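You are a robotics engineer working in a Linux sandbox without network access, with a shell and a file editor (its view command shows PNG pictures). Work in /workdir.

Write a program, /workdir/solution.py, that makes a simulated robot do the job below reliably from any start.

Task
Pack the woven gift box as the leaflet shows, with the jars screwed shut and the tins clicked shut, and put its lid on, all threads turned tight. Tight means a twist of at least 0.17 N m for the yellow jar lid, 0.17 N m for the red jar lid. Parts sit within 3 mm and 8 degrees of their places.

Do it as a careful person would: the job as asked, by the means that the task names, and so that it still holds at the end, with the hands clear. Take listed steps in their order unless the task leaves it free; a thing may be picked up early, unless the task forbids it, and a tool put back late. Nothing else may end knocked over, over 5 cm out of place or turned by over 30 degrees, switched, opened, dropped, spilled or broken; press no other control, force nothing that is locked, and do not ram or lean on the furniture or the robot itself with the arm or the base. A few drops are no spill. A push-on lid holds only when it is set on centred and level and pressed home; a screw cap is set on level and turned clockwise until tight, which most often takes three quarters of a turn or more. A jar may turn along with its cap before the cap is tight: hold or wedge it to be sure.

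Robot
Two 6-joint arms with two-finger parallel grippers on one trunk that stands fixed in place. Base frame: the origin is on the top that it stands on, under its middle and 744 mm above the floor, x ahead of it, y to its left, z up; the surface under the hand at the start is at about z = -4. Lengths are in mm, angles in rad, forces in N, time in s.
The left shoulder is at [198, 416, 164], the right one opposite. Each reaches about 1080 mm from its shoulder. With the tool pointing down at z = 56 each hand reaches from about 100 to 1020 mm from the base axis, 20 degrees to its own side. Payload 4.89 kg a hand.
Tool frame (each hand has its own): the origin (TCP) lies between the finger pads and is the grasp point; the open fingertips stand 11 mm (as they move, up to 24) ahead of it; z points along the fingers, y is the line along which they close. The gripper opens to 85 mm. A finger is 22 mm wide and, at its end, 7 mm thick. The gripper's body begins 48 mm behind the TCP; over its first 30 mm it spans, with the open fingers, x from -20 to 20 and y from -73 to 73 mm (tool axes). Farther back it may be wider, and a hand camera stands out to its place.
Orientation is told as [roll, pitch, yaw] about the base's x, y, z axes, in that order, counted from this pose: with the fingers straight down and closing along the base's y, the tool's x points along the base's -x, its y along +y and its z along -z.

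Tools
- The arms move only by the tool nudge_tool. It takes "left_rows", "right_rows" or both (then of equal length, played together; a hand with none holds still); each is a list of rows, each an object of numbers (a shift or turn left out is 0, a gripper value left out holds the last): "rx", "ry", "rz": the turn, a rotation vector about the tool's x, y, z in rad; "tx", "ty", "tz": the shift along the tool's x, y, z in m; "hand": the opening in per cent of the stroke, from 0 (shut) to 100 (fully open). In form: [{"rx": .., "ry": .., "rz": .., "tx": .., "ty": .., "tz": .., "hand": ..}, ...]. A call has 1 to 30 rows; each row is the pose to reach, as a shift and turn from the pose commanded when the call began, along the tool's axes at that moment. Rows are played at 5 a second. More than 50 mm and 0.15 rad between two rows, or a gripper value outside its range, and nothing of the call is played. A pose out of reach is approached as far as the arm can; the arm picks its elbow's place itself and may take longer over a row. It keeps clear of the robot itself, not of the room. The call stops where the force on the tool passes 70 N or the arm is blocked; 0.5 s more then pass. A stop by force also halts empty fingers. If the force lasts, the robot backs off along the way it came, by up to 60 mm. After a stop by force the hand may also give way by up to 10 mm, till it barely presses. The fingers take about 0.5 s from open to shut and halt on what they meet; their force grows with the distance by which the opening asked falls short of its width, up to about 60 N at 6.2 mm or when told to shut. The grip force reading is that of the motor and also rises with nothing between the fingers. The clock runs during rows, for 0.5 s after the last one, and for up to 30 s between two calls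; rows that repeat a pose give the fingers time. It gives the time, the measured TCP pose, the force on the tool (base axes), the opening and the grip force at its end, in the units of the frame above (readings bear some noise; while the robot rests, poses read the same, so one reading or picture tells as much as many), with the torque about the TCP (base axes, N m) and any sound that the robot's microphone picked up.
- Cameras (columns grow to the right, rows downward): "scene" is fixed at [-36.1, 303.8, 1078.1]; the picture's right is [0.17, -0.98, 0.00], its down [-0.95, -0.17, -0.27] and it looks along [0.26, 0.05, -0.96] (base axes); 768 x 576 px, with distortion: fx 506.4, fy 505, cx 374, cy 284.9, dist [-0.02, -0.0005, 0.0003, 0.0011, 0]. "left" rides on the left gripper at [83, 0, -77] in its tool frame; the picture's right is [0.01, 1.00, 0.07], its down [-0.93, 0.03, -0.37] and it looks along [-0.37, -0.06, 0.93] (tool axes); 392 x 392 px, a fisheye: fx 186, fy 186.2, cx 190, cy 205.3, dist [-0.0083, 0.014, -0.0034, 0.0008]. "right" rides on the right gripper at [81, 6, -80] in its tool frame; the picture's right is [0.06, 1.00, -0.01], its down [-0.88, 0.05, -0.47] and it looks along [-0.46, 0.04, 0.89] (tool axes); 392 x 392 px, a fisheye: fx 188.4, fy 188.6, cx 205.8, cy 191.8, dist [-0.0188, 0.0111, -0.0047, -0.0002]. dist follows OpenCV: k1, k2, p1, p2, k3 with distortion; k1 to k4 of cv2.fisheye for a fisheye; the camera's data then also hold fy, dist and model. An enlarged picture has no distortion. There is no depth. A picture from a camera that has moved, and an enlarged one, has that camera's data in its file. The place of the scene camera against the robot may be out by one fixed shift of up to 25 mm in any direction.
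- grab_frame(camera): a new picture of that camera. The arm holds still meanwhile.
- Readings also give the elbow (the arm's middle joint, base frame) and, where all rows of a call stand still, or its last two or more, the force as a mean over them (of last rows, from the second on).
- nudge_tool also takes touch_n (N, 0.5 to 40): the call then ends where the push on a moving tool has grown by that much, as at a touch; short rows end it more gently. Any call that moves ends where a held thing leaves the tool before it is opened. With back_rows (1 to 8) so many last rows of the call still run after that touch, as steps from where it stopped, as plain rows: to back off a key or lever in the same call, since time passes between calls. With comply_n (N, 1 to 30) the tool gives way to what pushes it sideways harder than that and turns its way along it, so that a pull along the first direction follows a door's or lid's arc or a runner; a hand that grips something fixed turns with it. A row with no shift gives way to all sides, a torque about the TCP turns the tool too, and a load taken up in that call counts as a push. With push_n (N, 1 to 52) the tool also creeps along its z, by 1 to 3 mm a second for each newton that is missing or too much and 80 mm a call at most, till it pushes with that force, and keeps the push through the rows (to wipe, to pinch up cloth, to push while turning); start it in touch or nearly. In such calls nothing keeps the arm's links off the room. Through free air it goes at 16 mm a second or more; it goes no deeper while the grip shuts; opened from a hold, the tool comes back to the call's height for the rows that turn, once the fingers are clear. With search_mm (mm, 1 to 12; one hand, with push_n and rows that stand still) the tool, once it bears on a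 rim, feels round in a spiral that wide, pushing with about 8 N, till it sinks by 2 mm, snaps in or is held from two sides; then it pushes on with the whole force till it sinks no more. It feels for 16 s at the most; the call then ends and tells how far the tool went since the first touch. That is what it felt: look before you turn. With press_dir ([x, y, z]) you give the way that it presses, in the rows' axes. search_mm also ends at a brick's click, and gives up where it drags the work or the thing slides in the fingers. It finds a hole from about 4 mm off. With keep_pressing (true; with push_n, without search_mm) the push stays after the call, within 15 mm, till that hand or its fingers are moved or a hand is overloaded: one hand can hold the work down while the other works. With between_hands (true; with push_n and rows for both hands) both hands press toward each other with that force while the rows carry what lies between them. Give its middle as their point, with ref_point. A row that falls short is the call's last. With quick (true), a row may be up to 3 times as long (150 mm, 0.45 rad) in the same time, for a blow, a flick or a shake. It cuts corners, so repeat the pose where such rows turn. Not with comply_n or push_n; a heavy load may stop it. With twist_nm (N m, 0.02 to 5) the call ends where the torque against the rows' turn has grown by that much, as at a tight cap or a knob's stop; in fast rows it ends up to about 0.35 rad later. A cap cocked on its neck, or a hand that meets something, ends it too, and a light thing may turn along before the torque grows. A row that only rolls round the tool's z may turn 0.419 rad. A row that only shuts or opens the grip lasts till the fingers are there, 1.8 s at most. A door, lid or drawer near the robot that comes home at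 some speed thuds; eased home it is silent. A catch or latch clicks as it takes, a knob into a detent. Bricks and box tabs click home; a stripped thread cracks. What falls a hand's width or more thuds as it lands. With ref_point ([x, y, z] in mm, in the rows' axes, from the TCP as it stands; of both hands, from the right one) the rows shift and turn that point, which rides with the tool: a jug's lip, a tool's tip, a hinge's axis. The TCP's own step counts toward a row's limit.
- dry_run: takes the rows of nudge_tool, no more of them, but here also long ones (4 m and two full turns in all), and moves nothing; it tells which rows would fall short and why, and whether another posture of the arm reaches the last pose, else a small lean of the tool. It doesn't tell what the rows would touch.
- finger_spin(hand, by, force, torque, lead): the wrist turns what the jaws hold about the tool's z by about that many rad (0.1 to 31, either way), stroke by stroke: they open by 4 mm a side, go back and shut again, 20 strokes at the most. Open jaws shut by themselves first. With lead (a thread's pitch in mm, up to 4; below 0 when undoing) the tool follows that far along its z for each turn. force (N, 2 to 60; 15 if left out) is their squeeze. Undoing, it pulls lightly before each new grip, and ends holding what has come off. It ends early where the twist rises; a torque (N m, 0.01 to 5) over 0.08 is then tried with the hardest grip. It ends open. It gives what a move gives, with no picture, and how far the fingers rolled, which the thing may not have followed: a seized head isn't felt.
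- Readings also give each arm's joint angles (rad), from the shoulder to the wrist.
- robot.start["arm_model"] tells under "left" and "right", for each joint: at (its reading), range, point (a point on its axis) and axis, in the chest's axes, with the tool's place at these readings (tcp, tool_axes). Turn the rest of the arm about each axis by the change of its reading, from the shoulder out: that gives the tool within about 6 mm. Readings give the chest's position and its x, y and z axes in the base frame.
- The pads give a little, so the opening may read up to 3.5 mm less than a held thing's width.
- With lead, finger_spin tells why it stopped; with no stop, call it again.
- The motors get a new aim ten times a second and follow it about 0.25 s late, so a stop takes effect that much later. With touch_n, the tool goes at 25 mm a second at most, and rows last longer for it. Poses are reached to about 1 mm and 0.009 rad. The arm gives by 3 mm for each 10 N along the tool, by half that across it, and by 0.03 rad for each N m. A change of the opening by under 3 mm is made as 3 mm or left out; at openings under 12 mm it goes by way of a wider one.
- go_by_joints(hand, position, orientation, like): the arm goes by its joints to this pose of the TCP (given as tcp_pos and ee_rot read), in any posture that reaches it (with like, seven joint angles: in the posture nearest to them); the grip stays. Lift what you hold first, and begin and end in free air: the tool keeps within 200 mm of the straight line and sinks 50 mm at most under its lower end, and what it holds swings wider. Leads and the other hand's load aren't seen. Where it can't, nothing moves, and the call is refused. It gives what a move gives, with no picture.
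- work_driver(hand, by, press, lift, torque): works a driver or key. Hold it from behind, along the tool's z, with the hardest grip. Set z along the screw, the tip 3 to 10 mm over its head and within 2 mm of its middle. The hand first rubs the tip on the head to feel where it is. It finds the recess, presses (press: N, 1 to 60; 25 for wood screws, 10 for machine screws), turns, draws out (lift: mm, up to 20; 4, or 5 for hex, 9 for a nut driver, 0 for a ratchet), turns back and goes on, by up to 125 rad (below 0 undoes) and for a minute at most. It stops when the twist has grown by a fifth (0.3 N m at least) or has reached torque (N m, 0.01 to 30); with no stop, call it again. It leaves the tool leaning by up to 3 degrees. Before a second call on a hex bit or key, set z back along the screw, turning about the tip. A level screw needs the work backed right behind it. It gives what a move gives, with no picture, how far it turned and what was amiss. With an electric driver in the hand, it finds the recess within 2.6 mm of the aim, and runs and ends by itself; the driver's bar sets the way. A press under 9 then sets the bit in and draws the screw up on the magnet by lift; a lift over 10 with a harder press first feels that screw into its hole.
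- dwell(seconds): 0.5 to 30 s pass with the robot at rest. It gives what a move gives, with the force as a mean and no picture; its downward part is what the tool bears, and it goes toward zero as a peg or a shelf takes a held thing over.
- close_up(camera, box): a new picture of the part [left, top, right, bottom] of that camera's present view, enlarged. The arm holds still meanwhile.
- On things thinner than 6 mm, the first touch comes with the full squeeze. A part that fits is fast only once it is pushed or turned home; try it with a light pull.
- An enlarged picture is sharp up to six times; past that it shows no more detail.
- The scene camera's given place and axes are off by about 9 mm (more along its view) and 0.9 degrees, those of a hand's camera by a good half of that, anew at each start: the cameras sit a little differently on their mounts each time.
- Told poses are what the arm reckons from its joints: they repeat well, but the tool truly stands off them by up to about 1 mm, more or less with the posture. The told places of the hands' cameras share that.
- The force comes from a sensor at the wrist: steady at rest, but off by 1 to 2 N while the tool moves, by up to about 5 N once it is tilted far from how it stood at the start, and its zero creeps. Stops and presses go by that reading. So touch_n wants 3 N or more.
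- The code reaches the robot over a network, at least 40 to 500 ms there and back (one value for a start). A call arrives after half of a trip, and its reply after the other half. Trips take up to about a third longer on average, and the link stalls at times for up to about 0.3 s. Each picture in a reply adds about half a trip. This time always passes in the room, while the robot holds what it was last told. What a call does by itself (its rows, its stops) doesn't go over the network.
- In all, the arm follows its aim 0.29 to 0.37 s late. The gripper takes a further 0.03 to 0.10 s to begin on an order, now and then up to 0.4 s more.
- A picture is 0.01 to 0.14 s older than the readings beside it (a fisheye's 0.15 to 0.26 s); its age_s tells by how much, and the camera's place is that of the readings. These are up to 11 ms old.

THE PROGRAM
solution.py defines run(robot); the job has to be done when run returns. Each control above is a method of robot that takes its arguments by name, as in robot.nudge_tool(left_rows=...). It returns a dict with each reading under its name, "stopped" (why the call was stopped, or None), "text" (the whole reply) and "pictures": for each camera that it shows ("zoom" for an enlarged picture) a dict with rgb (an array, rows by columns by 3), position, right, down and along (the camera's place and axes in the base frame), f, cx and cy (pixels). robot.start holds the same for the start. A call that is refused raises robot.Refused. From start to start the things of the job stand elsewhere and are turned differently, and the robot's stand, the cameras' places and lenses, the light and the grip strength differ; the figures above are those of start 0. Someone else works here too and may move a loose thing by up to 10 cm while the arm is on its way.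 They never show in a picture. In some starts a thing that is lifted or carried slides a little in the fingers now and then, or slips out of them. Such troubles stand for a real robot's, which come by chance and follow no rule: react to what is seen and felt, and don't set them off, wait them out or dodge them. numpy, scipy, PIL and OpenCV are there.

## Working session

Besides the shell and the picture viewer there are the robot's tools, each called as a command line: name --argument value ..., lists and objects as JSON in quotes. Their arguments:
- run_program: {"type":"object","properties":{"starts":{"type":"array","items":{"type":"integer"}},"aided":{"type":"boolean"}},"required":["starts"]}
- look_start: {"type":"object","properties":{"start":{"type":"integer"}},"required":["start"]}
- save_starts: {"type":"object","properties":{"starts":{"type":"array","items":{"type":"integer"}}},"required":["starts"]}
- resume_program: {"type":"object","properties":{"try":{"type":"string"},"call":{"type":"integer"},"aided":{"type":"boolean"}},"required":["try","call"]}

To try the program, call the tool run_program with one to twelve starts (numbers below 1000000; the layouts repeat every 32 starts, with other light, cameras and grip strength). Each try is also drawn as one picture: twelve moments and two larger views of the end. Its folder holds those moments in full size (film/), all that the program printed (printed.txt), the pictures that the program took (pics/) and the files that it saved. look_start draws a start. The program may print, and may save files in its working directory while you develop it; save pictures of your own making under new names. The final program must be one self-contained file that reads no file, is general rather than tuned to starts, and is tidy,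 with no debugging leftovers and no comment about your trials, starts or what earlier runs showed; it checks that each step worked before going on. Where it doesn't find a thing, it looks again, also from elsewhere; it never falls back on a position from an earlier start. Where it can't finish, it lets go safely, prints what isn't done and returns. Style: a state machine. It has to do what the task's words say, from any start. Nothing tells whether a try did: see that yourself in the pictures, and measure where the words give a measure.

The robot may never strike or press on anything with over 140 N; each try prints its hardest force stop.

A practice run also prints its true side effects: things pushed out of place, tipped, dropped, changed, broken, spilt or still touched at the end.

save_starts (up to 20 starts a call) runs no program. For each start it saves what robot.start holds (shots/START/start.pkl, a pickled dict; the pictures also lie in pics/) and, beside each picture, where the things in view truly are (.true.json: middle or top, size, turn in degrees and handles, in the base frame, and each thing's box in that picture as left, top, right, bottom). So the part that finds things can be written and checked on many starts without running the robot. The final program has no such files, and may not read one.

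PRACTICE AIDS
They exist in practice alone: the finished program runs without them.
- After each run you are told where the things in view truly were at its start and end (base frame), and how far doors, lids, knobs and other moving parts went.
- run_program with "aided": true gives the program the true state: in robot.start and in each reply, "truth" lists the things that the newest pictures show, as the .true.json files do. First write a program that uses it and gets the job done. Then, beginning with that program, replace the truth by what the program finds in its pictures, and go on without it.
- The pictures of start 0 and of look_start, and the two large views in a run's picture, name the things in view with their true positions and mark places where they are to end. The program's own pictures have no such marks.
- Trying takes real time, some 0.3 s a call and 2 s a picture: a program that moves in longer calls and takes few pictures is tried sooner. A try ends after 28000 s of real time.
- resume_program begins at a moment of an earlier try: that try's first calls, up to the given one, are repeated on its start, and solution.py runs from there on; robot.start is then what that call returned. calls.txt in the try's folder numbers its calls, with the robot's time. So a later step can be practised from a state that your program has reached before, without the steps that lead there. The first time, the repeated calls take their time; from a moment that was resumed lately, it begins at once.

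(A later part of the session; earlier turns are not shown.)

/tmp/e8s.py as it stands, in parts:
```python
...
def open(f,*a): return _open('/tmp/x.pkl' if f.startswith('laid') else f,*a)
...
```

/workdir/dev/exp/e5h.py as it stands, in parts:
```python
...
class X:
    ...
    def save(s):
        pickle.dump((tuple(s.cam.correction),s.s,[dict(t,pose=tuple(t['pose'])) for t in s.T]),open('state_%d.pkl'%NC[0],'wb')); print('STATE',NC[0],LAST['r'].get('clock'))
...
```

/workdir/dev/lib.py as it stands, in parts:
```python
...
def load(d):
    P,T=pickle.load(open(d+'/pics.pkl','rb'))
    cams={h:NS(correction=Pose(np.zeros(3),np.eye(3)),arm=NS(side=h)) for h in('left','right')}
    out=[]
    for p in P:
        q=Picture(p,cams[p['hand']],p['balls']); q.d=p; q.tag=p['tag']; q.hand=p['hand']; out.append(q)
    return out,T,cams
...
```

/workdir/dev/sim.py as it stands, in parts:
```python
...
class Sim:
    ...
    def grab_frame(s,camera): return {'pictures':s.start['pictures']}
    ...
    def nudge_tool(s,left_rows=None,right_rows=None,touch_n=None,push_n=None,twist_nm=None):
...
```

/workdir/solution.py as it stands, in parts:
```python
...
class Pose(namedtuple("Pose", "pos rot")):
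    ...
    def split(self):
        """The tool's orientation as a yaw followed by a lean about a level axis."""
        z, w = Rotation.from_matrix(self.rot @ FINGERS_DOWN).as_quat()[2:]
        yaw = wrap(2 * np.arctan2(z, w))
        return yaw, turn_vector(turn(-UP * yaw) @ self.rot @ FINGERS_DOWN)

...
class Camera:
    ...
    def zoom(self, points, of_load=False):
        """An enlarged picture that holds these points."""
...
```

run_program --starts '[342,320,321,324,327,330,333,335,338,347,349,331]'

```text
start 342: the program ran to its end; ended at 1257 s after 648 calls; force stops 0; side effects: none; picture: runs/037_start342/film.png
truly, at the start (base frame, mm): woven gift box middle [298.0, 137.0, 14.0], turned -78.0 degrees; woven lid middle [307.0, -124.0, 30.0], turned -150.0 degrees; long divider middle [475.0, 96.0, 15.0], turned 76.0 degrees; short divider middle [415.0, 119.0, 15.0], turned -104.0 degrees; short divider middle [446.0, 111.0, 15.0], turned 76.0 degrees; yellow turmeric jar middle [147.0, 226.0, 24.0], turned 162.0 degrees; red ginger jar middle [208.0, 440.0, 24.0], turned -82.0 degrees; green fingerroot tin middle [148.0, 104.0, 24.0], turned -70.0 degrees; blue galangal tin middle [528.0, 407.0, 24.0], turned 77.0 degrees; white tea carton middle [269.0, 301.0, 26.0], turned 90.0 degrees; purple tea carton middle [458.0, 372.0, 26.0], turned 161.0 degrees; yellow jar lid middle [453.0, 262.0, -2.0], turned 139.0 degrees; red jar lid middle [354.0, 360.0, -2.0], turned -167.0 degrees; green tin lid middle [293.0, 504.0, -2.0], turned 174.0 degrees; blue tin lid middle [227.0, 379.0, -2.0], turned -92.0 degrees; leaflet middle [609.0, 136.0, 116.0], turned -87.0 degrees
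truly, at the end (base frame, mm): woven gift box middle [298.0, 137.0, 14.0], turned -78.0 degrees; woven lid middle [298.0, 138.0, 62.0], turned -78.0 degrees; long divider middle [298.0, 138.0, 15.0], turned 101.0 degrees; short divider middle [293.0, 164.0, 15.0], turned -169.0 degrees; short divider middle [303.0, 112.0, 15.0], turned 11.0 degrees; yellow turmeric jar middle [261.0, 183.0, 29.0], turned 165.0 degrees; red ginger jar middle [283.0, 78.0, 29.0], turned -48.0 degrees; green fingerroot tin middle [313.0, 195.0, 29.0], turned -58.0 degrees; blue galangal tin middle [335.0, 91.0, 29.0], turned 28.0 degrees; white tea carton middle [272.0, 132.0, 30.0], turned 101.0 degrees; purple tea carton middle [325.0, 142.0, 30.0], turned -169.0 degrees; yellow jar lid middle [261.0, 183.0, 59.0], turned -160.0 degrees; red jar lid middle [283.0, 78.0, 59.0], turned -171.0 degrees; blue tin lid middle [335.0, 91.0, 59.0], turned 145.0 degrees; hopper middle [457.0, -422.0, 13.0], turned -87.0 degrees; leaflet middle [647.0, -603.0, 116.0], turned -87.0 degrees
PUT_ASIDE: the left arm did not get to [400. 225.  71.]: the rows fell short
GRASP: the left arm did not get to [319. 427. 133.]: the rows fell short
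GRASP: the left arm did not get to [293. 504.  18.]: the rows fell short
The box is packed and its lid is on.

start 320: the program ran to its end; ended at 1150 s after 593 calls; force stops 0; side effects: none; picture: runs/037_start320/film.png
truly, at the start (base frame, mm): woven gift box middle [352.0, 468.0, 22.0], turned -94.0 degrees; woven lid middle [409.0, 223.0, 40.0], turned -113.0 degrees; long divider middle [532.0, 500.0, 23.0], turned 97.0 degrees; short divider middle [446.0, 476.0, 18.0], turned 94.0 degrees; short divider middle [497.0, 496.0, 23.0], turned 97.0 degrees; yellow turmeric jar middle [551.0, 818.0, 33.0], turned -80.0 degrees; red ginger jar middle [205.0, 407.0, 33.0], turned -174.0 degrees; green fingerroot tin middle [157.0, 753.0, 33.0], turned 148.0 degrees; blue galangal tin middle [149.0, 588.0, 33.0], turned 19.0 degrees; purple tea carton middle [100.0, 210.0, 35.0], turned 96.0 degrees; white tea carton middle [238.0, 136.0, 35.0], turned 104.0 degrees; yellow jar lid middle [434.0, 870.0, 4.0], turned -114.0 degrees; red jar lid middle [233.0, 615.0, 4.0], turned 148.0 degrees; green tin lid middle [474.0, 683.0, 4.0], turned -93.0 degrees; blue tin lid middle [400.0, 703.0, 4.0], turned 153.0 degrees; pan carrier middle [450.0, 1074.0, 2.0], turned -53.0 degrees
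truly, at the end (base frame, mm): woven gift box middle [354.0, 475.0, 22.0], turned -95.0 degrees; woven lid middle [355.0, 475.0, 75.0], turned -94.0 degrees; long divider middle [354.0, 475.0, 23.0], turned 86.0 degrees; short divider middle [352.0, 446.0, 23.0], turned 175.0 degrees; short divider middle [357.0, 504.0, 23.0], turned 175.0 degrees; red ginger jar middle [321.0, 418.0, 39.0], turned -52.0 degrees; green fingerroot tin middle [388.0, 532.0, 39.0], turned 173.0 degrees; blue galangal tin middle [380.0, 415.0, 39.0], turned 59.0 degrees; yellow jar lid middle [331.0, 536.0, 72.0], turned 0.0 degrees; red jar lid middle [321.0, 418.0, 72.0], turned 64.0 degrees; green tin lid middle [388.0, 532.0, 71.0], turned -98.0 degrees; blue tin lid middle [380.0, 415.0, 71.0], turned -137.0 degrees; leaflet middle [669.0, 488.0, 134.0], turned -94.0 degrees; leaflet middle [604.0, -293.0, 134.0], turned -94.0 degrees; slotted holder middle [497.0, 496.0, 6.0], turned -83.0 degrees
SLOT_IN: the divider's end met the box
GRASP: the left arm did not get to [149. 588.  83.]: the rows fell short
GRASP: the left arm did not get to [149. 588. 118.]: it ended off the pose
The box is packed and its lid is on.

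start 321: the program ran to its end; ended at 1446 s after 641 calls; force stops 0; side effects: none; picture: runs/037_start321/film.png
truly, at the start (base frame, mm): woven gift box middle [288.0, 92.0, 20.0], turned -90.0 degrees; woven lid middle [379.0, -220.0, 36.0], turned -88.0 degrees; long divider middle [481.0, 78.0, 21.0], turned 85.0 degrees; short divider middle [417.0, 84.0, 21.0], turned 85.0 degrees; short divider middle [449.0, 81.0, 21.0], turned 85.0 degrees; yellow turmeric jar middle [413.0, 318.0, 30.0], turned 138.0 degrees; red ginger jar middle [321.0, 435.0, 30.0], turned 138.0 degrees; green fingerroot tin middle [234.0, 415.0, 30.0], turned -148.0 degrees; blue galangal tin middle [373.0, -55.0, 30.0], turned -145.0 degrees; white tea carton middle [211.0, 245.0, 31.0], turned -87.0 degrees; purple tea carton middle [123.0, -10.0, 31.0], turned 63.0 degrees; yellow jar lid middle [160.0, 166.0, 3.0], turned -64.0 degrees; red jar lid middle [466.0, 376.0, 3.0], turned -145.0 degrees; green tin lid middle [412.0, 245.0, 3.0], turned 170.0 degrees; blue tin lid middle [444.0, 449.0, 3.0], turned -25.0 degrees; leaflet middle [621.0, 60.0, 121.0], turned -90.0 degrees
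truly, at the end (base frame, mm): woven gift box middle [288.0, 94.0, 20.0], turned -91.0 degrees; woven lid middle [288.0, 94.0, 68.0], turned 89.0 degrees; long divider middle [289.0, 94.0, 21.0], turned 89.0 degrees; short divider middle [288.0, 67.0, 21.0], turned -1.0 degrees; short divider middle [288.0, 121.0, 21.0], turned 179.0 degrees; yellow turmeric jar middle [262.0, 148.0, 35.0], turned -150.0 degrees; red ginger jar middle [261.0, 41.0, 35.0], turned 40.0 degrees; green fingerroot tin middle [315.0, 148.0, 35.0], turned -119.0 degrees; blue galangal tin middle [314.0, 40.0, 35.0], turned 124.0 degrees; white tea carton middle [261.0, 94.0, 36.0], turned -91.0 degrees; purple tea carton middle [315.0, 93.0, 36.0], turned 179.0 degrees; yellow jar lid middle [262.0, 148.0, 65.0], turned 133.0 degrees; green tin lid middle [315.0, 148.0, 65.0], turned 121.0 degrees; hopper middle [444.0, -519.0, 18.0], turned -120.0 degrees; brass collar middle [457.0, -383.0, 6.0], turned -95.0 degrees; leaflet middle [633.0, -659.0, 121.0], turned -89.0 degrees
truly, parts that move: yellow key slides from 0 (shut) to 2 (open) mm: -0 at the start, -0 to -0 on the way, -0 at the end
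SET_DOWN: the woven lid stopped 19 mm short of its place
SET_DOWN: the woven lid stopped 19 mm short of its place
SET_DOWN: the woven lid stopped 19 mm short of its place
The box is packed and its lid is on.

start 324: the program ran to its end; ended at 1092 s after 598 calls; force stops 0; side effects: none; picture: runs/037_start324/film.png
truly, at the start (base frame, mm): woven gift box middle [280.0, 16.0, 19.0], turned 14.0 degrees; woven lid middle [508.0, -268.0, 36.0], turned 6.0 degrees; long divider middle [499.0, 31.0, 20.0], turned 86.0 degrees; short divider middle [429.0, 36.0, 20.0], turned 86.0 degrees; short divider middle [464.0, 34.0, 20.0], turned 86.0 degrees; yellow turmeric jar middle [162.0, 235.0, 30.0], turned -32.0 degrees; red ginger jar middle [290.0, 417.0, 30.0], turned 77.0 degrees; green fingerroot tin middle [343.0, 161.0, 30.0], turned 99.0 degrees; blue galangal tin middle [339.0, -274.0, 30.0], turned 135.0 degrees; white tea carton middle [429.0, 487.0, 32.0], turned 58.0 degrees; purple tea carton middle [171.0, -187.0, 32.0], turned -83.0 degrees; yellow jar lid middle [443.0, 258.0, 1.0], turned 69.0 degrees; red jar lid middle [295.0, 329.0, 1.0], turned 99.0 degrees; green tin lid middle [409.0, 347.0, 1.0], turned 147.0 degrees; blue tin lid middle [372.0, 271.0, 1.0], turned -58.0 degrees; leaflet middle [639.0, 83.0, 120.0], turned -87.0 degrees
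truly, at the end (base frame, mm): woven gift box middle [282.0, 16.0, 19.0], turned 13.0 degrees; woven lid middle [282.0, 16.0, 71.0], turned 14.0 degrees; long divider middle [282.0, 16.0, 20.0], turned -167.0 degrees; short divider middle [310.0, 23.0, 20.0], turned 103.0 degrees; short divider middle [254.0, 10.0, 20.0], turned 103.0 degrees; yellow turmeric jar middle [332.0, 57.0, 35.0], turned -97.0 degrees; red ginger jar middle [219.0, 32.0, 35.0], turned 49.0 degrees; green fingerroot tin middle [346.0, 2.0, 35.0], turned 22.0 degrees; blue galangal tin middle [231.0, -26.0, 35.0], turned 133.0 degrees; white tea carton middle [276.0, 44.0, 37.0], turned -78.0 degrees; purple tea carton middle [289.0, -11.0, 37.0], turned -167.0 degrees; yellow jar lid middle [332.0, 57.0, 68.0], turned 46.0 degrees; red jar lid middle [219.0, 32.0, 68.0], turned 51.0 degrees; green tin lid middle [346.0, 2.0, 68.0], turned 146.0 degrees; blue tin lid middle [231.0, -26.0, 68.0], turned -44.0 degrees; hopper middle [514.0, -434.0, 16.0], turned -132.0 degrees
truly, parts that move: yellow key slides from 0 (shut) to 2 (open) mm: -0 at the start, -0 to -0 on the way, -0 at the end
FASTEN: the right arm did not get to [218.  32. 118.]: the rows fell short
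The box is packed and its lid is on.

start 327: the program ran to its end; ended at 1351 s after 604 calls; force stops 0; side effects: none; picture: runs/037_start327/film.png
truly, at the start (base frame, mm): woven gift box middle [286.0, 31.0, 16.0], turned -93.0 degrees; woven lid middle [291.0, -288.0, 32.0], turned 8.0 degrees; long divider middle [449.0, 66.0, 16.0], turned 95.0 degrees; short divider middle [385.0, 60.0, 17.0], turned 95.0 degrees; short divider middle [417.0, 63.0, 17.0], turned 95.0 degrees; yellow turmeric jar middle [175.0, -48.0, 26.0], turned 19.0 degrees; red ginger jar middle [331.0, 194.0, 26.0], turned 98.0 degrees; green fingerroot tin middle [48.0, 111.0, 26.0], turned -7.0 degrees; blue galangal tin middle [289.0, -107.0, 26.0], turned -33.0 degrees; white tea carton middle [441.0, -116.0, 27.0], turned -130.0 degrees; purple tea carton middle [525.0, 287.0, 27.0], turned 47.0 degrees; yellow jar lid middle [327.0, 389.0, -1.0], turned 3.0 degrees; red jar lid middle [159.0, 301.0, -1.0], turned 49.0 degrees; green tin lid middle [355.0, 291.0, -1.0], turned 29.0 degrees; blue tin lid middle [279.0, 257.0, -1.0], turned -53.0 degrees; leaflet middle [610.0, 21.0, 120.0], turned -90.0 degrees
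truly, at the end (base frame, mm): woven gift box middle [285.0, 30.0, 16.0], turned -94.0 degrees; woven lid middle [286.0, 29.0, 64.0], turned 86.0 degrees; long divider middle [286.0, 30.0, 16.0], turned 87.0 degrees; short divider middle [285.0, 3.0, 16.0], turned 176.0 degrees; short divider middle [287.0, 57.0, 16.0], turned 176.0 degrees; yellow turmeric jar middle [264.0, 84.0, 31.0], turned -16.0 degrees; red ginger jar middle [255.0, -22.0, 31.0], turned 72.0 degrees; green fingerroot tin middle [316.0, 81.0, 31.0], turned 64.0 degrees; blue galangal tin middle [309.0, -27.0, 31.0], turned -127.0 degrees; white tea carton middle [259.0, 31.0, 32.0], turned 177.0 degrees; purple tea carton middle [313.0, 28.0, 32.0], turned -4.0 degrees; yellow jar lid middle [264.0, 84.0, 61.0], turned -118.0 degrees; red jar lid middle [255.0, -22.0, 61.0], turned -57.0 degrees; green tin lid middle [316.0, 81.0, 60.0], turned 112.0 degrees; blue tin lid middle [309.0, -27.0, 60.0], turned -72.0 degrees; hopper middle [485.0, -510.0, 14.0], turned -97.0 degrees
truly, parts that move: yellow key slides from 0 (shut) to 2 (open) mm: -0 at the start, -0 to -0 on the way, -0 at the end
FASTEN: the left arm did not get to [254. -22. 110.]: the rows fell short
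GRASP: the green lid is not where it was last seen
The box is packed and its lid is on.

start 330: the program ran to its end; ended at 1125 s after 574 calls; force stops 0; side effects: none; picture: runs/037_start330/film.png
truly, at the start (base frame, mm): woven gift box middle [290.0, 59.0, 22.0], turned 32.0 degrees; woven lid middle [471.0, -242.0, 39.0], turned 101.0 degrees; long divider middle [500.0, 84.0, 23.0], turned 95.0 degrees; short divider middle [432.0, 78.0, 23.0], turned 95.0 degrees; short divider middle [466.0, 81.0, 23.0], turned 95.0 degrees; yellow turmeric jar middle [191.0, 467.0, 33.0], turned 144.0 degrees; red ginger jar middle [210.0, -225.0, 33.0], turned 77.0 degrees; green fingerroot tin middle [284.0, 354.0, 33.0], turned 56.0 degrees; blue galangal tin middle [267.0, 257.0, 33.0], turned 4.0 degrees; white tea carton middle [370.0, 220.0, 34.0], turned -154.0 degrees; purple tea carton middle [289.0, -124.0, 34.0], turned 159.0 degrees; yellow jar lid middle [455.0, 381.0, 4.0], turned -177.0 degrees; red jar lid middle [471.0, 268.0, 4.0], turned -153.0 degrees; green tin lid middle [378.0, 296.0, 4.0], turned 89.0 degrees; blue tin lid middle [114.0, 159.0, 4.0], turned 106.0 degrees; leaflet middle [634.0, 97.0, 129.0], turned -89.0 degrees
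truly, at the end (base frame, mm): woven gift box middle [291.0, 59.0, 22.0], turned 31.0 degrees; woven lid middle [292.0, 59.0, 73.0], turned -149.0 degrees; long divider middle [291.0, 59.0, 23.0], turned -149.0 degrees; short divider middle [315.0, 74.0, 23.0], turned 121.0 degrees; short divider middle [266.0, 44.0, 23.0], turned 121.0 degrees; yellow turmeric jar middle [325.0, 114.0, 38.0], turned 5.0 degrees; red ginger jar middle [227.0, 53.0, 38.0], turned 114.0 degrees; green fingerroot tin middle [355.0, 64.0, 38.0], turned -32.0 degrees; blue galangal tin middle [257.0, 5.0, 38.0], turned -70.0 degrees; white tea carton middle [276.0, 84.0, 39.0], turned -59.0 degrees; purple tea carton middle [306.0, 35.0, 39.0], turned 121.0 degrees; yellow jar lid middle [325.0, 114.0, 70.0], turned 74.0 degrees; red jar lid middle [227.0, 53.0, 70.0], turned -127.0 degrees; green tin lid middle [355.0, 64.0, 70.0], turned 105.0 degrees; blue tin lid middle [257.0, 5.0, 70.0], turned 63.0 degrees; hopper middle [496.0, -468.0, 17.0], turned -118.0 degrees
CARRY: it slipped out of the fingers
The box is packed and its lid is on.

start 333: the program ran to its end; ended at 1260 s after 614 calls; force stops 0; side effects: none; picture: runs/037_start333/film.png
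truly, at the start (base frame, mm): woven gift box middle [219.0, 133.0, 23.0], turned 0.0 degrees; woven lid middle [423.0, -128.0, 41.0], turned -88.0 degrees; long divider middle [456.0, 105.0, 24.0], turned 97.0 degrees; short divider middle [386.0, 97.0, 24.0], turned 97.0 degrees; short divider middle [421.0, 101.0, 24.0], turned 97.0 degrees; yellow turmeric jar middle [400.0, 286.0, 35.0], turned 132.0 degrees; red ginger jar middle [90.0, -43.0, 35.0], turned 78.0 degrees; green fingerroot tin middle [386.0, 351.0, 35.0], turned -107.0 degrees; blue galangal tin middle [301.0, 290.0, 35.0], turned -107.0 degrees; purple tea carton middle [192.0, -101.0, 36.0], turned -92.0 degrees; white tea carton middle [431.0, 477.0, 36.0], turned -153.0 degrees; yellow jar lid middle [259.0, 365.0, 5.0], turned -167.0 degrees; red jar lid middle [89.0, 300.0, 5.0], turned 102.0 degrees; green tin lid middle [221.0, 270.0, 5.0], turned 90.0 degrees; blue tin lid middle [209.0, 538.0, 5.0], turned 124.0 degrees; leaflet middle [603.0, 161.0, 126.0], turned -89.0 degrees
truly, at the end (base frame, mm): woven gift box middle [221.0, 131.0, 23.0], turned 0.0 degrees; woven lid middle [221.0, 130.0, 76.0], turned 0.0 degrees; long divider middle [220.0, 131.0, 24.0], turned 180.0 degrees; short divider middle [191.0, 131.0, 24.0], turned 89.0 degrees; short divider middle [250.0, 131.0, 24.0], turned 90.0 degrees; yellow turmeric jar middle [164.0, 102.0, 40.0], turned -156.0 degrees; red ginger jar middle [280.0, 102.0, 40.0], turned 30.0 degrees; green fingerroot tin middle [162.0, 161.0, 40.0], turned 148.0 degrees; blue galangal tin middle [280.0, 159.0, 40.0], turned 148.0 degrees; purple tea carton middle [221.0, 102.0, 41.0], turned 0.0 degrees; white tea carton middle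 [221.0, 160.0, 41.0], turned 90.0 degrees; yellow jar lid middle [164.0, 102.0, 73.0], turned 123.0 degrees; red jar lid middle [280.0, 102.0, 73.0], turned 168.0 degrees; green tin lid middle [162.0, 161.0, 73.0], turned 74.0 degrees; blue tin lid middle [280.0, 159.0, 73.0], turned 18.0 degrees; leaflet middle [626.0, -593.0, 126.0], turned -88.0 degrees
truly, parts that move: yellow key slides from 0 (shut) to 2 (open) mm: -0 at the start, -0 to -0 on the way, -0 at the end
The box is packed and its lid is on.

start 335: the program ran to its end; ended at 1141 s after 614 calls; force stops 0; side effects: none; picture: runs/037_start335/film.png
truly, at the start (base frame, mm): woven gift box middle [308.0, 78.0, 22.0], turned -87.0 degrees; woven lid middle [371.0, -157.0, 38.0], turned -87.0 degrees; long divider middle [480.0, 78.0, 23.0], turned 98.0 degrees; short divider middle [414.0, 69.0, 23.0], turned 98.0 degrees; short divider middle [447.0, 73.0, 23.0], turned 98.0 degrees; yellow turmeric jar middle [132.0, -34.0, 32.0], turned 81.0 degrees; red ginger jar middle [143.0, 181.0, 32.0], turned -160.0 degrees; green fingerroot tin middle [59.0, -155.0, 32.0], turned -139.0 degrees; blue galangal tin middle [103.0, 226.0, 32.0], turned -72.0 degrees; white tea carton middle [326.0, 390.0, 34.0], turned -132.0 degrees; purple tea carton middle [395.0, 344.0, 34.0], turned -171.0 degrees; yellow jar lid middle [358.0, 276.0, 4.0], turned 73.0 degrees; red jar lid middle [494.0, 423.0, 4.0], turned -41.0 degrees; green tin lid middle [384.0, 441.0, 4.0], turned -83.0 degrees; blue tin lid middle [246.0, 278.0, 4.0], turned 53.0 degrees; leaflet middle [621.0, 110.0, 135.0], turned -88.0 degrees
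truly, at the end (base frame, mm): woven gift box middle [308.0, 75.0, 22.0], turned -88.0 degrees; woven lid middle [308.0, 75.0, 72.0], turned -89.0 degrees; long divider middle [308.0, 75.0, 23.0], turned 93.0 degrees; short divider middle [307.0, 103.0, 23.0], turned -177.0 degrees; short divider middle [309.0, 48.0, 23.0], turned -178.0 degrees; yellow turmeric jar middle [276.0, 130.0, 37.0], turned 112.0 degrees; red ginger jar middle [283.0, 18.0, 37.0], turned 124.0 degrees; green fingerroot tin middle [334.0, 133.0, 37.0], turned -167.0 degrees; blue galangal tin middle [337.0, 21.0, 37.0], turned -39.0 degrees; white tea carton middle [281.0, 74.0, 39.0], turned -177.0 degrees; purple tea carton middle [336.0, 77.0, 39.0], turned -177.0 degrees; yellow jar lid middle [276.0, 130.0, 68.0], turned -73.0 degrees; red jar lid middle [283.0, 18.0, 68.0], turned 56.0 degrees; green tin lid middle [334.0, 133.0, 68.0], turned -140.0 degrees; blue tin lid middle [337.0, 21.0, 70.0], turned 44.0 degrees; hopper middle [455.0, -479.0, 18.0], turned -131.0 degrees
truly, parts that move: yellow key slides from 0 (shut) to 2 (open) mm: -0 at the start, -0 to -0 on the way, -0 at the end
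GRASP: the red lid is not where it was last seen
The box is packed and its lid is on.

start 338: the program ran to its end; ended at 1336 s after 589 calls; force stops 0; side effects: none; picture: runs/037_start338/film.png
truly, at the start (base frame, mm): woven gift box middle [288.0, 37.0, 17.0], turned 98.0 degrees; woven lid middle [378.0, -291.0, 35.0], turned -97.0 degrees; long divider middle [480.0, -18.0, 18.0], turned 89.0 degrees; short divider middle [410.0, -17.0, 18.0], turned 89.0 degrees; short divider middle [445.0, -17.0, 18.0], turned 89.0 degrees; yellow turmeric jar middle [339.0, -127.0, 29.0], turned -105.0 degrees; red ginger jar middle [330.0, 385.0, 29.0], turned 126.0 degrees; green fingerroot tin middle [142.0, 139.0, 29.0], turned -129.0 degrees; blue galangal tin middle [220.0, -111.0, 29.0], turned 144.0 degrees; white tea carton middle [177.0, -212.0, 30.0], turned 47.0 degrees; purple tea carton middle [378.0, 307.0, 30.0], turned -25.0 degrees; yellow jar lid middle [481.0, 144.0, -1.0], turned 173.0 degrees; red jar lid middle [449.0, 264.0, -1.0], turned 116.0 degrees; green tin lid middle [398.0, 425.0, -1.0], turned 65.0 degrees; blue tin lid middle [102.0, 235.0, -1.0], turned -97.0 degrees; leaflet middle [626.0, 9.0, 125.0], turned -94.0 degrees
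truly, at the end (base frame, mm): woven gift box middle [286.0, 36.0, 17.0], turned 98.0 degrees; woven lid middle [287.0, 36.0, 70.0], turned -82.0 degrees; long divider middle [287.0, 36.0, 18.0], turned 98.0 degrees; short divider middle [283.0, 65.0, 18.0], turned 8.0 degrees; short divider middle [291.0, 7.0, 18.0], turned 8.0 degrees; yellow turmeric jar middle [249.0, 90.0, 34.0], turned -117.0 degrees; red ginger jar middle [266.0, -26.0, 34.0], turned 108.0 degrees; green fingerroot tin middle [307.0, 99.0, 34.0], turned -106.0 degrees; blue galangal tin middle [323.0, -18.0, 34.0], turned 91.0 degrees; white tea carton middle [257.0, 32.0, 35.0], turned 8.0 degrees; purple tea carton middle [315.0, 39.0, 35.0], turned -82.0 degrees; yellow jar lid middle [249.0, 90.0, 66.0], turned 105.0 degrees; red jar lid middle [266.0, -26.0, 66.0], turned -17.0 degrees; hopper middle [461.0, -506.0, 11.0], turned -108.0 degrees; brass collar middle [383.0, -440.0, 1.0], turned -83.0 degrees; cone burr middle [306.0, -454.0, 9.0], turned -74.0 degrees
truly, parts that move: yellow key slides from 0 (shut) to 2 (open) mm: -0 at the start, -0 to -0 on the way, -0 at the end
CARRY: the right arm does not reach [265. -26. 117.]
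The box is packed and its lid is on.

start 347: the program ran to its end; ended at 1653 s after 844 calls; force stops 0; side effects: gift lemongrass broken; picture: runs/037_start347/film.png
truly, at the start (base frame, mm): woven gift box middle [176.0, 92.0, 26.0], turned -173.0 degrees; woven lid middle [425.0, -169.0, 45.0], turned -94.0 degrees; long divider middle [477.0, 129.0, 27.0], turned 82.0 degrees; short divider middle [405.0, 140.0, 27.0], turned 82.0 degrees; short divider middle [441.0, 135.0, 27.0], turned 82.0 degrees; yellow turmeric jar middle [346.0, 389.0, 38.0], turned 154.0 degrees; red ginger jar middle [119.0, -115.0, 38.0], turned -148.0 degrees; green fingerroot tin middle [447.0, 508.0, 38.0], turned 0.0 degrees; blue galangal tin middle [214.0, 309.0, 38.0], turned 85.0 degrees; white tea carton middle [251.0, -179.0, 40.0], turned 36.0 degrees; purple tea carton middle [321.0, 173.0, 40.0], turned -100.0 degrees; yellow jar lid middle [355.0, 308.0, 8.0], turned -96.0 degrees; red jar lid middle [299.0, 516.0, 8.0], turned 74.0 degrees; green tin lid middle [158.0, 493.0, 8.0], turned 26.0 degrees; blue tin lid middle [111.0, 272.0, 8.0], turned 141.0 degrees; pan carrier middle [353.0, 770.0, 5.0], turned -87.0 degrees
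truly, at the end (base frame, mm): woven gift box middle [175.0, 90.0, 26.0], turned -173.0 degrees; woven lid middle [175.0, 92.0, 81.0], turned 7.0 degrees; long divider middle [175.0, 91.0, 27.0], turned -173.0 degrees; short divider middle [145.0, 87.0, 27.0], turned -83.0 degrees; short divider middle [206.0, 95.0, 27.0], turned 97.0 degrees; yellow turmeric jar middle [233.0, 128.0, 44.0], turned 139.0 degrees; red ginger jar middle [110.0, 114.0, 44.0], turned 170.0 degrees; blue galangal tin middle [117.0, 54.0, 44.0], turned -42.0 degrees; white tea carton middle [167.0, 121.0, 45.0], turned 97.0 degrees; purple tea carton middle [179.0, 59.0, 45.0], turned -173.0 degrees; yellow jar lid middle [233.0, 128.0, 78.0], turned 179.0 degrees; red jar lid middle [110.0, 114.0, 78.0], turned 143.0 degrees; green tin lid middle [241.0, 67.0, 78.0], turned -41.0 degrees; blue tin lid middle [117.0, 54.0, 78.0], turned -167.0 degrees; hopper middle [472.0, -472.0, 22.0], turned -105.0 degrees; leaflet middle [619.0, -618.0, 122.0], turned -89.0 degrees
CALIBRATE: the box is not where it was last seen
GRASP: the red jar is not where it was last seen
GRASP: the left arm did not get to [214. 308.  90.]: the rows fell short
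GRASP: the fingers do not hold the white carton
The box is packed and its lid is on.

start 349: the program ran to its end; ended at 1241 s after 576 calls; force stops 0; side effects: none; picture: runs/037_start349/film.png
truly, at the start (base frame, mm): woven gift box middle [259.0, 68.0, 16.0], turned -89.0 degrees; woven lid middle [371.0, -151.0, 33.0], turned -92.0 degrees; long divider middle [440.0, 69.0, 17.0], turned 92.0 degrees; short divider middle [371.0, 67.0, 17.0], turned 92.0 degrees; short divider middle [405.0, 68.0, 17.0], turned 92.0 degrees; yellow turmeric jar middle [136.0, -192.0, 27.0], turned -16.0 degrees; red ginger jar middle [292.0, 247.0, 27.0], turned -91.0 degrees; green fingerroot tin middle [165.0, 228.0, 27.0], turned 68.0 degrees; blue galangal tin middle [273.0, 394.0, 27.0], turned -44.0 degrees; white tea carton middle [239.0, -92.0, 29.0], turned 47.0 degrees; purple tea carton middle [121.0, 5.0, 29.0], turned -173.0 degrees; yellow jar lid middle [458.0, 355.0, -2.0], turned 144.0 degrees; red jar lid middle [364.0, 165.0, -2.0], turned -172.0 degrees; green tin lid middle [127.0, 124.0, -2.0], turned -23.0 degrees; blue tin lid middle [-41.0, 315.0, -2.0], turned -177.0 degrees; leaflet middle [567.0, 69.0, 126.0], turned -87.0 degrees
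truly, at the end (base frame, mm): woven gift box middle [259.0, 67.0, 16.0], turned -90.0 degrees; woven lid middle [259.0, 67.0, 68.0], turned -90.0 degrees; long divider middle [259.0, 67.0, 17.0], turned 90.0 degrees; short divider middle [260.0, 38.0, 17.0], turned -180.0 degrees; short divider middle [260.0, 96.0, 17.0], turned -180.0 degrees; yellow turmeric jar middle [231.0, 125.0, 32.0], turned -29.0 degrees; red ginger jar middle [230.0, 9.0, 32.0], turned -111.0 degrees; green fingerroot tin middle [289.0, 126.0, 32.0], turned 83.0 degrees; blue galangal tin middle [288.0, 9.0, 32.0], turned 16.0 degrees; white tea carton middle [231.0, 67.0, 34.0], turned 90.0 degrees; purple tea carton middle [288.0, 67.0, 34.0], turned 90.0 degrees; yellow jar lid middle [231.0, 125.0, 65.0], turned -41.0 degrees; red jar lid middle [230.0, 9.0, 65.0], turned -112.0 degrees; green tin lid middle [289.0, 126.0, 64.0], turned -23.0 degrees; hopper middle [432.0, -526.0, 10.0], turned -101.0 degrees; cone burr middle [349.0, -426.0, 8.0], turned -94.0 degrees
The box is packed and its lid is on.

start 331: the program ran to its end; ended at 1256 s after 569 calls; force stops 0; side effects: none; picture: runs/037_start331/film.png
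truly, at the start (base frame, mm): woven gift box middle [337.0, 45.0, 21.0], turned -95.0 degrees; woven lid middle [331.0, -216.0, 38.0], turned 177.0 degrees; long divider middle [511.0, 80.0, 22.0], turned 91.0 degrees; short divider middle [423.0, 89.0, 17.0], turned 95.0 degrees; short divider middle [478.0, 74.0, 22.0], turned 91.0 degrees; yellow turmeric jar middle [327.0, 183.0, 32.0], turned 121.0 degrees; red ginger jar middle [500.0, 260.0, 32.0], turned 1.0 degrees; green fingerroot tin middle [168.0, -60.0, 32.0], turned 20.0 degrees; blue galangal tin middle [147.0, 104.0, 32.0], turned -109.0 degrees; white tea carton middle [315.0, 309.0, 33.0], turned 8.0 degrees; purple tea carton middle [400.0, -105.0, 33.0], turned -12.0 degrees; yellow jar lid middle [234.0, 175.0, 4.0], turned -85.0 degrees; red jar lid middle [396.0, 237.0, 4.0], turned 43.0 degrees; green tin lid middle [554.0, 286.0, 4.0], turned 149.0 degrees; blue tin lid middle [209.0, 459.0, 4.0], turned -73.0 degrees; leaflet middle [638.0, 16.0, 134.0], turned -96.0 degrees
truly, at the end (base frame, mm): woven gift box middle [338.0, 47.0, 21.0], turned -96.0 degrees; woven lid middle [338.0, 47.0, 71.0], turned -96.0 degrees; long divider middle [338.0, 47.0, 22.0], turned 84.0 degrees; short divider middle [335.0, 19.0, 22.0], turned 174.0 degrees; short divider middle [340.0, 75.0, 22.0], turned 174.0 degrees; yellow turmeric jar middle [315.0, 106.0, 37.0], turned 104.0 degrees; red ginger jar middle [305.0, -6.0, 37.0], turned -9.0 degrees; green fingerroot tin middle [371.0, 99.0, 37.0], turned -1.0 degrees; blue galangal tin middle [360.0, -10.0, 37.0], turned -115.0 degrees; white tea carton middle [311.0, 50.0, 38.0], turned -6.0 degrees; purple tea carton middle [366.0,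 44.0, 38.0], turned -6.0 degrees; yellow jar lid middle [315.0, 106.0, 68.0], turned 132.0 degrees; red jar lid middle [305.0, -6.0, 68.0], turned 168.0 degrees; green tin lid middle [371.0, 99.0, 68.0], turned -127.0 degrees; blue tin lid middle [360.0, -10.0, 68.0], turned 71.0 degrees; brass collar middle [461.0, -435.0, 7.0], turned -132.0 degrees
The box is packed and its lid is on.
```

```bash
cd /workdir && md5sum solution.py dev/solution_037.py
python3 - <<'E'
import json,glob,numpy as np
def seq(run,lo):
    d='runs/%s/'%run
    z=[f for f in sorted(glob.glob(d+'pics/*zoom.json'))]
    L=[l.split() for l in open(d+'calls.txt')]
    c=[l for l in L if l[3]=='close_up']
    for f,l in zip(z,c):
        if int(l[0])<lo: continue
        j=json.load(open(f)); p=np.array(j['position']); im=__import__('PIL.Image').Image.open(f[:-5]+'.png'); w,h=im.size
        a=np.array(j['along'])+np.array(j['right'])*(w/2-j['cx'])/j['f']+np.array(j['down'])*(h/2-j['cy'])/j['f']
        hit=p+a*((70-p[2])/a[2]); print(l[0],l[1],f.split('/')[-1][:3],hit.round(0)[:2].astype(int),end=' | ')
    print()
import PIL.Image
seq('037_start335',470)
E
```

```text
ca662a9e76dec8235a88f6bb740110f0  solution.py
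ca662a9e76dec8235a88f6bb740110f0  dev/solution_037.py
472 900.3 521 [290  87] | 473 900.4 522 [325 143] | 475 902.7 524 [291  79] | 476 902.9 525 [325 142] | 480 912.2 529 [250 278] | 483 922.9 533 [289 287] | 487 928.5 537 [303 293] | 489 931.2 539 [228 260] | 491 934.4 541 [344  18] | 493 936.8 543 [344  16] | 495 939.4 545 [316   8] | 503 960.1 553 [333  23] | 505 962.5 555 [332  22] | 513 978.9 564 [292  81] | 514 979.0 565 [334  23] | 516 981.4 567 [290  92] | 517 981.5 568 [333  25] | 521 990.2 572 [401 347] | 524 995.0 575 [398 358] | 531 1007.8 582 [322  93] | 533 1010.1 584 [317  93] | 541 1027.9 593 [322  94] | 542 1028.0 594 [342  79] | 544 1030.5 596 [316  93] | 545 1030.7 597 [341  79] | 548 1037.5 600 [327 401] | 550 1039.9 602 [321 406] | 558 1056.5 610 [326 103] | 560 1058.9 612 [313 101] | 568 1076.9 621 [326 104] | 569 1077.0 622 [292  82] | 571 1079.3 624 [315 102] | 572 1079.5 625 [285  81] | 574 1082.3 627 [326 103] | 575 1082.5 628 [282 143] | 576 1082.6 629 [289  27] | 577 1082.7 630 [342 147] | 578 1082.9 631 [343  30] | 579 1083.0 632 [345  84] | 580 1083.2 633 [291  82] | 582 1085.5 635 [313 102] | 583 1085.6 636 [282 144] | 584 1085.8 637 [289  27] | 585 1085.9 638 [342 145] | 586 1086.0 639 [342  30] | 587 1086.2 640 [343  84] | 588 1086.3 641 [286  82] | 591 1093.2 644 [ 391 -170] | 593 1095.8 646 [ 388 -170] | 599 1107.5 652 [315  55] | 601 1109.9 654 [314  69] | 610 1129.6 663 [334  42] | 612 1131.9 666 [330  82] | 
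```

```bash
cd /workdir && sed -n '494,513p' runs/037_start335/calls.txt | tr '\n' ';'; echo; sed -n '455,472p' runs/037_start335/calls.txt | tr '\n' ';'; python3 - <<'E'
from PIL import Image
ims=[Image.open('runs/037_start335/pics/%d_zoom.png'%i).resize((330,330)) for i in (522,553,565,631)]
o=Image.new('RGB',(1320,330)); [o.paste(m,(330*i,0)) for i,m in enumerate(ims)]; o.save('/tmp/a.png')
E
cat > solution.py <<'E'
def run(robot):
    s=robot.start
    print(s["stopped"], s.get("heard")); print("\n".join(l for l in s["text"].split("\n") if any(k in l for k in ("tcp","force","heard","push","sound"))))
    side="left" if abs(s["left_tcp_pos"][1]-21)<10 else "right"
    for f in (26,26,36,45,52):
        r=robot.nudge_tool(**{side+"_rows":[{}]*5},push_n=f)
        print(f,r.get("heard"),r[side+"_tcp_pos"],r[side+"_contact_force"])
E
```

```text
494 939.3 s nudge_tool;495 939.4 s close_up;496 940.6 s nudge_tool;497 946.1 s nudge_tool;498 948.2 s nudge_tool;499 950.0 s nudge_tool;500 951.5 s nudge_tool;501 953.6 s nudge_tool;502 960.0 s nudge_tool;503 960.1 s close_up;504 962.4 s nudge_tool;505 962.5 s close_up;506 964.7 s nudge_tool;507 967.9 s nudge_tool;508 970.0 s nudge_tool;509 972.4 s nudge_tool;510 974.3 s nudge_tool;511 976.4 s nudge_tool;512 978.8 s nudge_tool;513 978.9 s close_up;
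455 862.8 s nudge_tool;456 868.4 s nudge_tool;457 870.5 s nudge_tool;458 872.0 s nudge_tool;459 873.6 s nudge_tool;460 875.7 s nudge_tool;461 881.9 s nudge_tool;462 882.0 s close_up;463 884.2 s nudge_tool;464 884.3 s close_up;465 886.4 s nudge_tool;466 889.5 s nudge_tool;467 891.6 s nudge_tool;468 893.7 s nudge_tool;469 895.6 s nudge_tool;470 897.8 s nudge_tool;471 900.1 s nudge_tool;472 900.3 s close_up;
```

View /tmp/a.png

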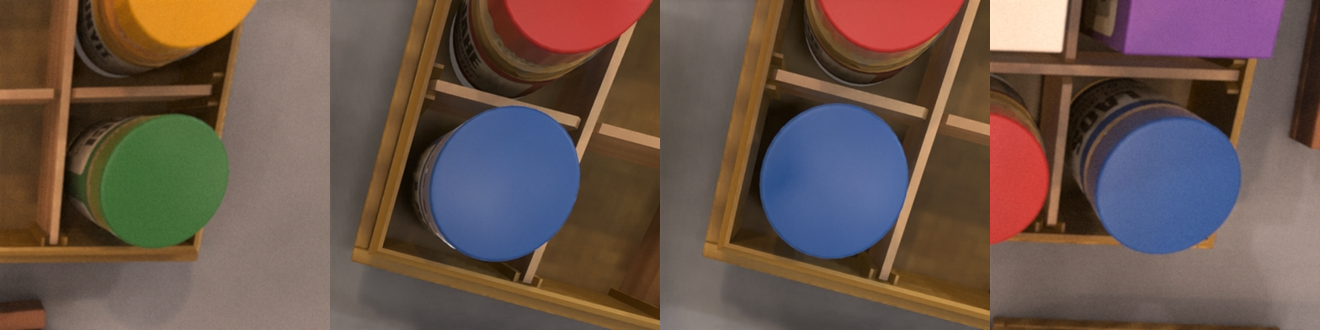

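resume_program --try "037_start335" --call 509

```text
start 335: the program ran to its end; ended at 981 s after 5 calls; force stops 0; side effects: gift galangal lid is still touched; picture: runs/038_start335/film.png
truly, at the start (base frame, mm): woven gift box middle [308.0, 78.0, 22.0], turned -87.0 degrees; woven lid middle [371.0, -157.0, 38.0], turned -87.0 degrees; long divider middle [480.0, 78.0, 23.0], turned 98.0 degrees; short divider middle [414.0, 69.0, 23.0], turned 98.0 degrees; short divider middle [447.0, 73.0, 23.0], turned 98.0 degrees; yellow turmeric jar middle [132.0, -34.0, 32.0], turned 81.0 degrees; red ginger jar middle [143.0, 181.0, 32.0], turned -160.0 degrees; green fingerroot tin middle [59.0, -155.0, 32.0], turned -139.0 degrees; blue galangal tin middle [103.0, 226.0, 32.0], turned -72.0 degrees; white tea carton middle [326.0, 390.0, 34.0], turned -132.0 degrees; purple tea carton middle [395.0, 344.0, 34.0], turned -171.0 degrees; yellow jar lid middle [358.0, 276.0, 4.0], turned 73.0 degrees; red jar lid middle [494.0, 423.0, 4.0], turned -41.0 degrees; green tin lid middle [384.0, 441.0, 4.0], turned -83.0 degrees; blue tin lid middle [246.0, 278.0, 4.0], turned 53.0 degrees; leaflet middle [621.0, 110.0, 135.0], turned -88.0 degrees
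truly, at the end (base frame, mm): woven gift box middle [308.0, 76.0, 21.0], turned -87.0 degrees; woven lid middle [371.0, -157.0, 38.0], turned -87.0 degrees; long divider middle [308.0, 76.0, 22.0], turned 93.0 degrees; short divider middle [307.0, 104.0, 22.0], turned -178.0 degrees; short divider middle [310.0, 48.0, 22.0], turned -177.0 degrees; yellow turmeric jar middle [276.0, 131.0, 37.0], turned 112.0 degrees; red ginger jar middle [283.0, 19.0, 37.0], turned 124.0 degrees; green fingerroot tin middle [334.0, 133.0, 37.0], turned -167.0 degrees; blue galangal tin middle [338.0, 22.0, 36.0], turned -39.0 degrees; white tea carton middle [326.0, 390.0, 34.0], turned -132.0 degrees; purple tea carton middle [395.0, 344.0, 34.0], turned -171.0 degrees; yellow jar lid middle [276.0, 131.0, 68.0], turned -73.0 degrees; red jar lid middle [283.0, 19.0, 68.0], turned 56.0 degrees; green tin lid middle [334.0, 133.0, 68.0], turned -140.0 degrees; blue tin lid middle [338.0, 23.0, 69.0], turned 44.0 degrees; slotted holder middle [447.0, 73.0, 6.0], turned -82.0 degrees
None None
left_tcp_pos: [460.8, 285.9, 329.5]
left_contact_force: [0.4, 0.5, -0.4]
left_mean force: [0.36, 0.27, -0.52]
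left_gripper_force: 72.9
right_tcp_pos: [337.4, 22.6, 99.7]
right_contact_force: [1.3, -0.1, 26.5]
right_mean force: [1.01, 0.17, 26.08]
right_gripper_force: 81.9
26 None [337.7, 22.6, 99.7] [-0.1, 0.6, 26.3]
26 None [337.4, 22.3, 99.7] [0.7, 1.3, 26.3]
36 None [337.7, 22.6, 99.4] [-0.2, 0.4, 35.8]
45 None [338.4, 23.3, 99.2] [-2.0, -1.1, 45.4]
52 None [338.4, 23.6, 99.1] [-0.4, -0.8, 50.2]
```

```bash
cd /workdir && cat > solution.py <<'E'
def run(robot):
    s=robot.start
    print(s["stopped"], s.get("heard")); print("\n".join(l for l in s["text"].split("\n") if not any(k in l for k in ("chest","elbow","joint","left_"))))
    r=robot.grab_frame(camera="right")
    print([(t["name"],t.get("centre"),t.get("tilt"),t.get("foot_top_z")) for t in r.get("truth",[]) if "blue" in t["name"] or "green" in t["name"]])
E
```

```text
(no output)
```

resume_program --try "037_start335" --call 498 --aided true

```text
start 335: the program ran to its end; ended at 948 s after 1 calls; force stops 0; side effects: gift galangal lid is still touched; picture: runs/039_start335/film.png
truly, at the start (base frame, mm): woven gift box middle [308.0, 78.0, 22.0], turned -87.0 degrees; woven lid middle [371.0, -157.0, 38.0], turned -87.0 degrees; long divider middle [480.0, 78.0, 23.0], turned 98.0 degrees; short divider middle [414.0, 69.0, 23.0], turned 98.0 degrees; short divider middle [447.0, 73.0, 23.0], turned 98.0 degrees; yellow turmeric jar middle [132.0, -34.0, 32.0], turned 81.0 degrees; red ginger jar middle [143.0, 181.0, 32.0], turned -160.0 degrees; green fingerroot tin middle [59.0, -155.0, 32.0], turned -139.0 degrees; blue galangal tin middle [103.0, 226.0, 32.0], turned -72.0 degrees; white tea carton middle [326.0, 390.0, 34.0], turned -132.0 degrees; purple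 tea carton middle [395.0, 344.0, 34.0], turned -171.0 degrees; yellow jar lid middle [358.0, 276.0, 4.0], turned 73.0 degrees; red jar lid middle [494.0, 423.0, 4.0], turned -41.0 degrees; green tin lid middle [384.0, 441.0, 4.0], turned -83.0 degrees; blue tin lid middle [246.0, 278.0, 4.0], turned 53.0 degrees; leaflet middle [621.0, 110.0, 135.0], turned -88.0 degrees
truly, at the end (base frame, mm): woven gift box middle [308.0, 76.0, 22.0], turned -87.0 degrees; woven lid middle [371.0, -157.0, 38.0], turned -87.0 degrees; long divider middle [308.0, 75.0, 22.0], turned 93.0 degrees; short divider middle [307.0, 104.0, 22.0], turned -178.0 degrees; short divider middle [309.0, 48.0, 22.0], turned -177.0 degrees; yellow turmeric jar middle [276.0, 131.0, 37.0], turned 112.0 degrees; red ginger jar middle [283.0, 19.0, 37.0], turned 124.0 degrees; green fingerroot tin middle [334.0, 133.0, 37.0], turned -167.0 degrees; blue galangal tin middle [337.0, 21.0, 37.0], turned -39.0 degrees; white tea carton middle [326.0, 390.0, 34.0], turned -132.0 degrees; purple tea carton middle [395.0, 344.0, 34.0], turned -171.0 degrees; yellow jar lid middle [276.0, 131.0, 68.0], turned -73.0 degrees; red jar lid middle [283.0, 19.0, 68.0], turned 56.0 degrees; green tin lid middle [334.0, 133.0, 68.0], turned -140.0 degrees; blue tin lid middle [337.0, 21.0, 69.0], turned 44.0 degrees; slotted holder middle [447.0, 73.0, 6.0], turned -82.0 degrees
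None None
clock: 948.2
right_tcp_pos: [337.2, 21.2, 89.4]
right_ee_rot: [-0.003, 0.003, -3.1]
right_contact_force: [0.6, 0.4, 11.1]
right_mean force: [0.46, 0.46, 10.13]
right_ft_torque: [-0.08, 0.02, 0.01]
right_grip_width: 40.8
right_gripper_force: 54.7
[('green fingerroot tin', [334.0, 133.0, 37.0], 0, [2.0, 73.0]), ('blue galangal tin', [337.0, 21.0, 37.0], 0, [2.0, 72.0]), ('green tin lid', [334.0, 133.0, 68.0], 0, [61.0, 76.0]), ('blue tin lid', [337.0, 21.0, 69.0], 0, [62.0, 76.0])]
```

```bash
cd /workdir; grep -h -B7 -A1 " snap \| click " runs/032_start271/log.txt | cut -c1-170 | tail -22; echo; grep -h " snap \| click " runs/03[1-4]_*/log.txt runs/027_*/log.txt | awk '{for(i=1;i<=NF;i++) if($i ~ /^(push_n|touch_n|snap|click)/) printf "%s ",$i; print ""}' | sort | uniq -c
```

```text
   grip w 40.7/41.2 F 55 first [-0.3  0.0  0.3] sup 0.86 
SET_LID_ON green lid left # 464 t 1113.6
    # 466 touch_n=4.0 row 25 (left hand): touch  [335.6 136.0  89.2] yaw -2.83 lean [2 2] F [0 0 2] T -0.02 w 40.7
FASTEN green lid left # 470 t 1131.5
   m64 green tin [334.6 136.5   2.2] d [0.3 0.1 1.1] sup 0.99 0.98  
    # 476 touch_n=4 row 12 (left hand): touch  [335.3 136.5 100.4] yaw 0.00 lean [ 0 -3] F [0 0 2] T -0.02 w 29.5
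    # 477 push_n=15   [334.7 136.6  99.5] yaw -0.00 lean [ 3 -4] F [ 0  0 14] T -0.03 w 29.5
    # 478 push_n=26  snap [335.8 136.6  98.0] yaw 0.00 lean [ 0 -3] F [ 0  0 24] T -0.01 w 30.0
CHECK green lid left # 480 t 1158.1
--
   grip w 40.7/41.2 F 56 first [-0.4 -0.0 -0.1] sup 0.87 
SET_LID_ON blue lid right # 504 t 1210.0
    # 506 touch_n=4.0 row 24 (right hand): touch  [341.8  24.2  89.9] yaw -3.10 lean [1 0] F [-1  0  3] T 0.02 w 40.7
FASTEN blue lid right # 510 t 1227.4
   m72 blue tin [342.0  24.4   3.2] d [0.2 0.2 1.5] sup 0.99 0.98  
    # 516 touch_n=4 row 12 (right hand): touch  [342.3  24.7 100.8] yaw 0.26 lean [3 1] F [-1  1  2] T 0.02 w 29.5
    # 517 push_n=15   [342.7  24.9 100.0] yaw 0.26 lean [-2  1] F [-1  0 15] T 0.03 w 30.0
    # 518 push_n=26  snap [342.1  24.6  98.4] yaw 0.26 lean [4 3] F [-1  2 26] T 0.01 w 28.0
    # 520  row 3 (right hand): the held thing left the tool  [342.2  24.5 111.4] yaw 0.27 lean [1 0] F [0 1 1] T 0.01 w 30.0

      6 push_n=10 snap 
     10 push_n=15 snap 
     29 push_n=26 snap 
     11 push_n=36 snap 
      6 push_n=45 snap 
      1 push_n=52 snap 
      4 snap 
      2 touch_n=4.0 snap 
```

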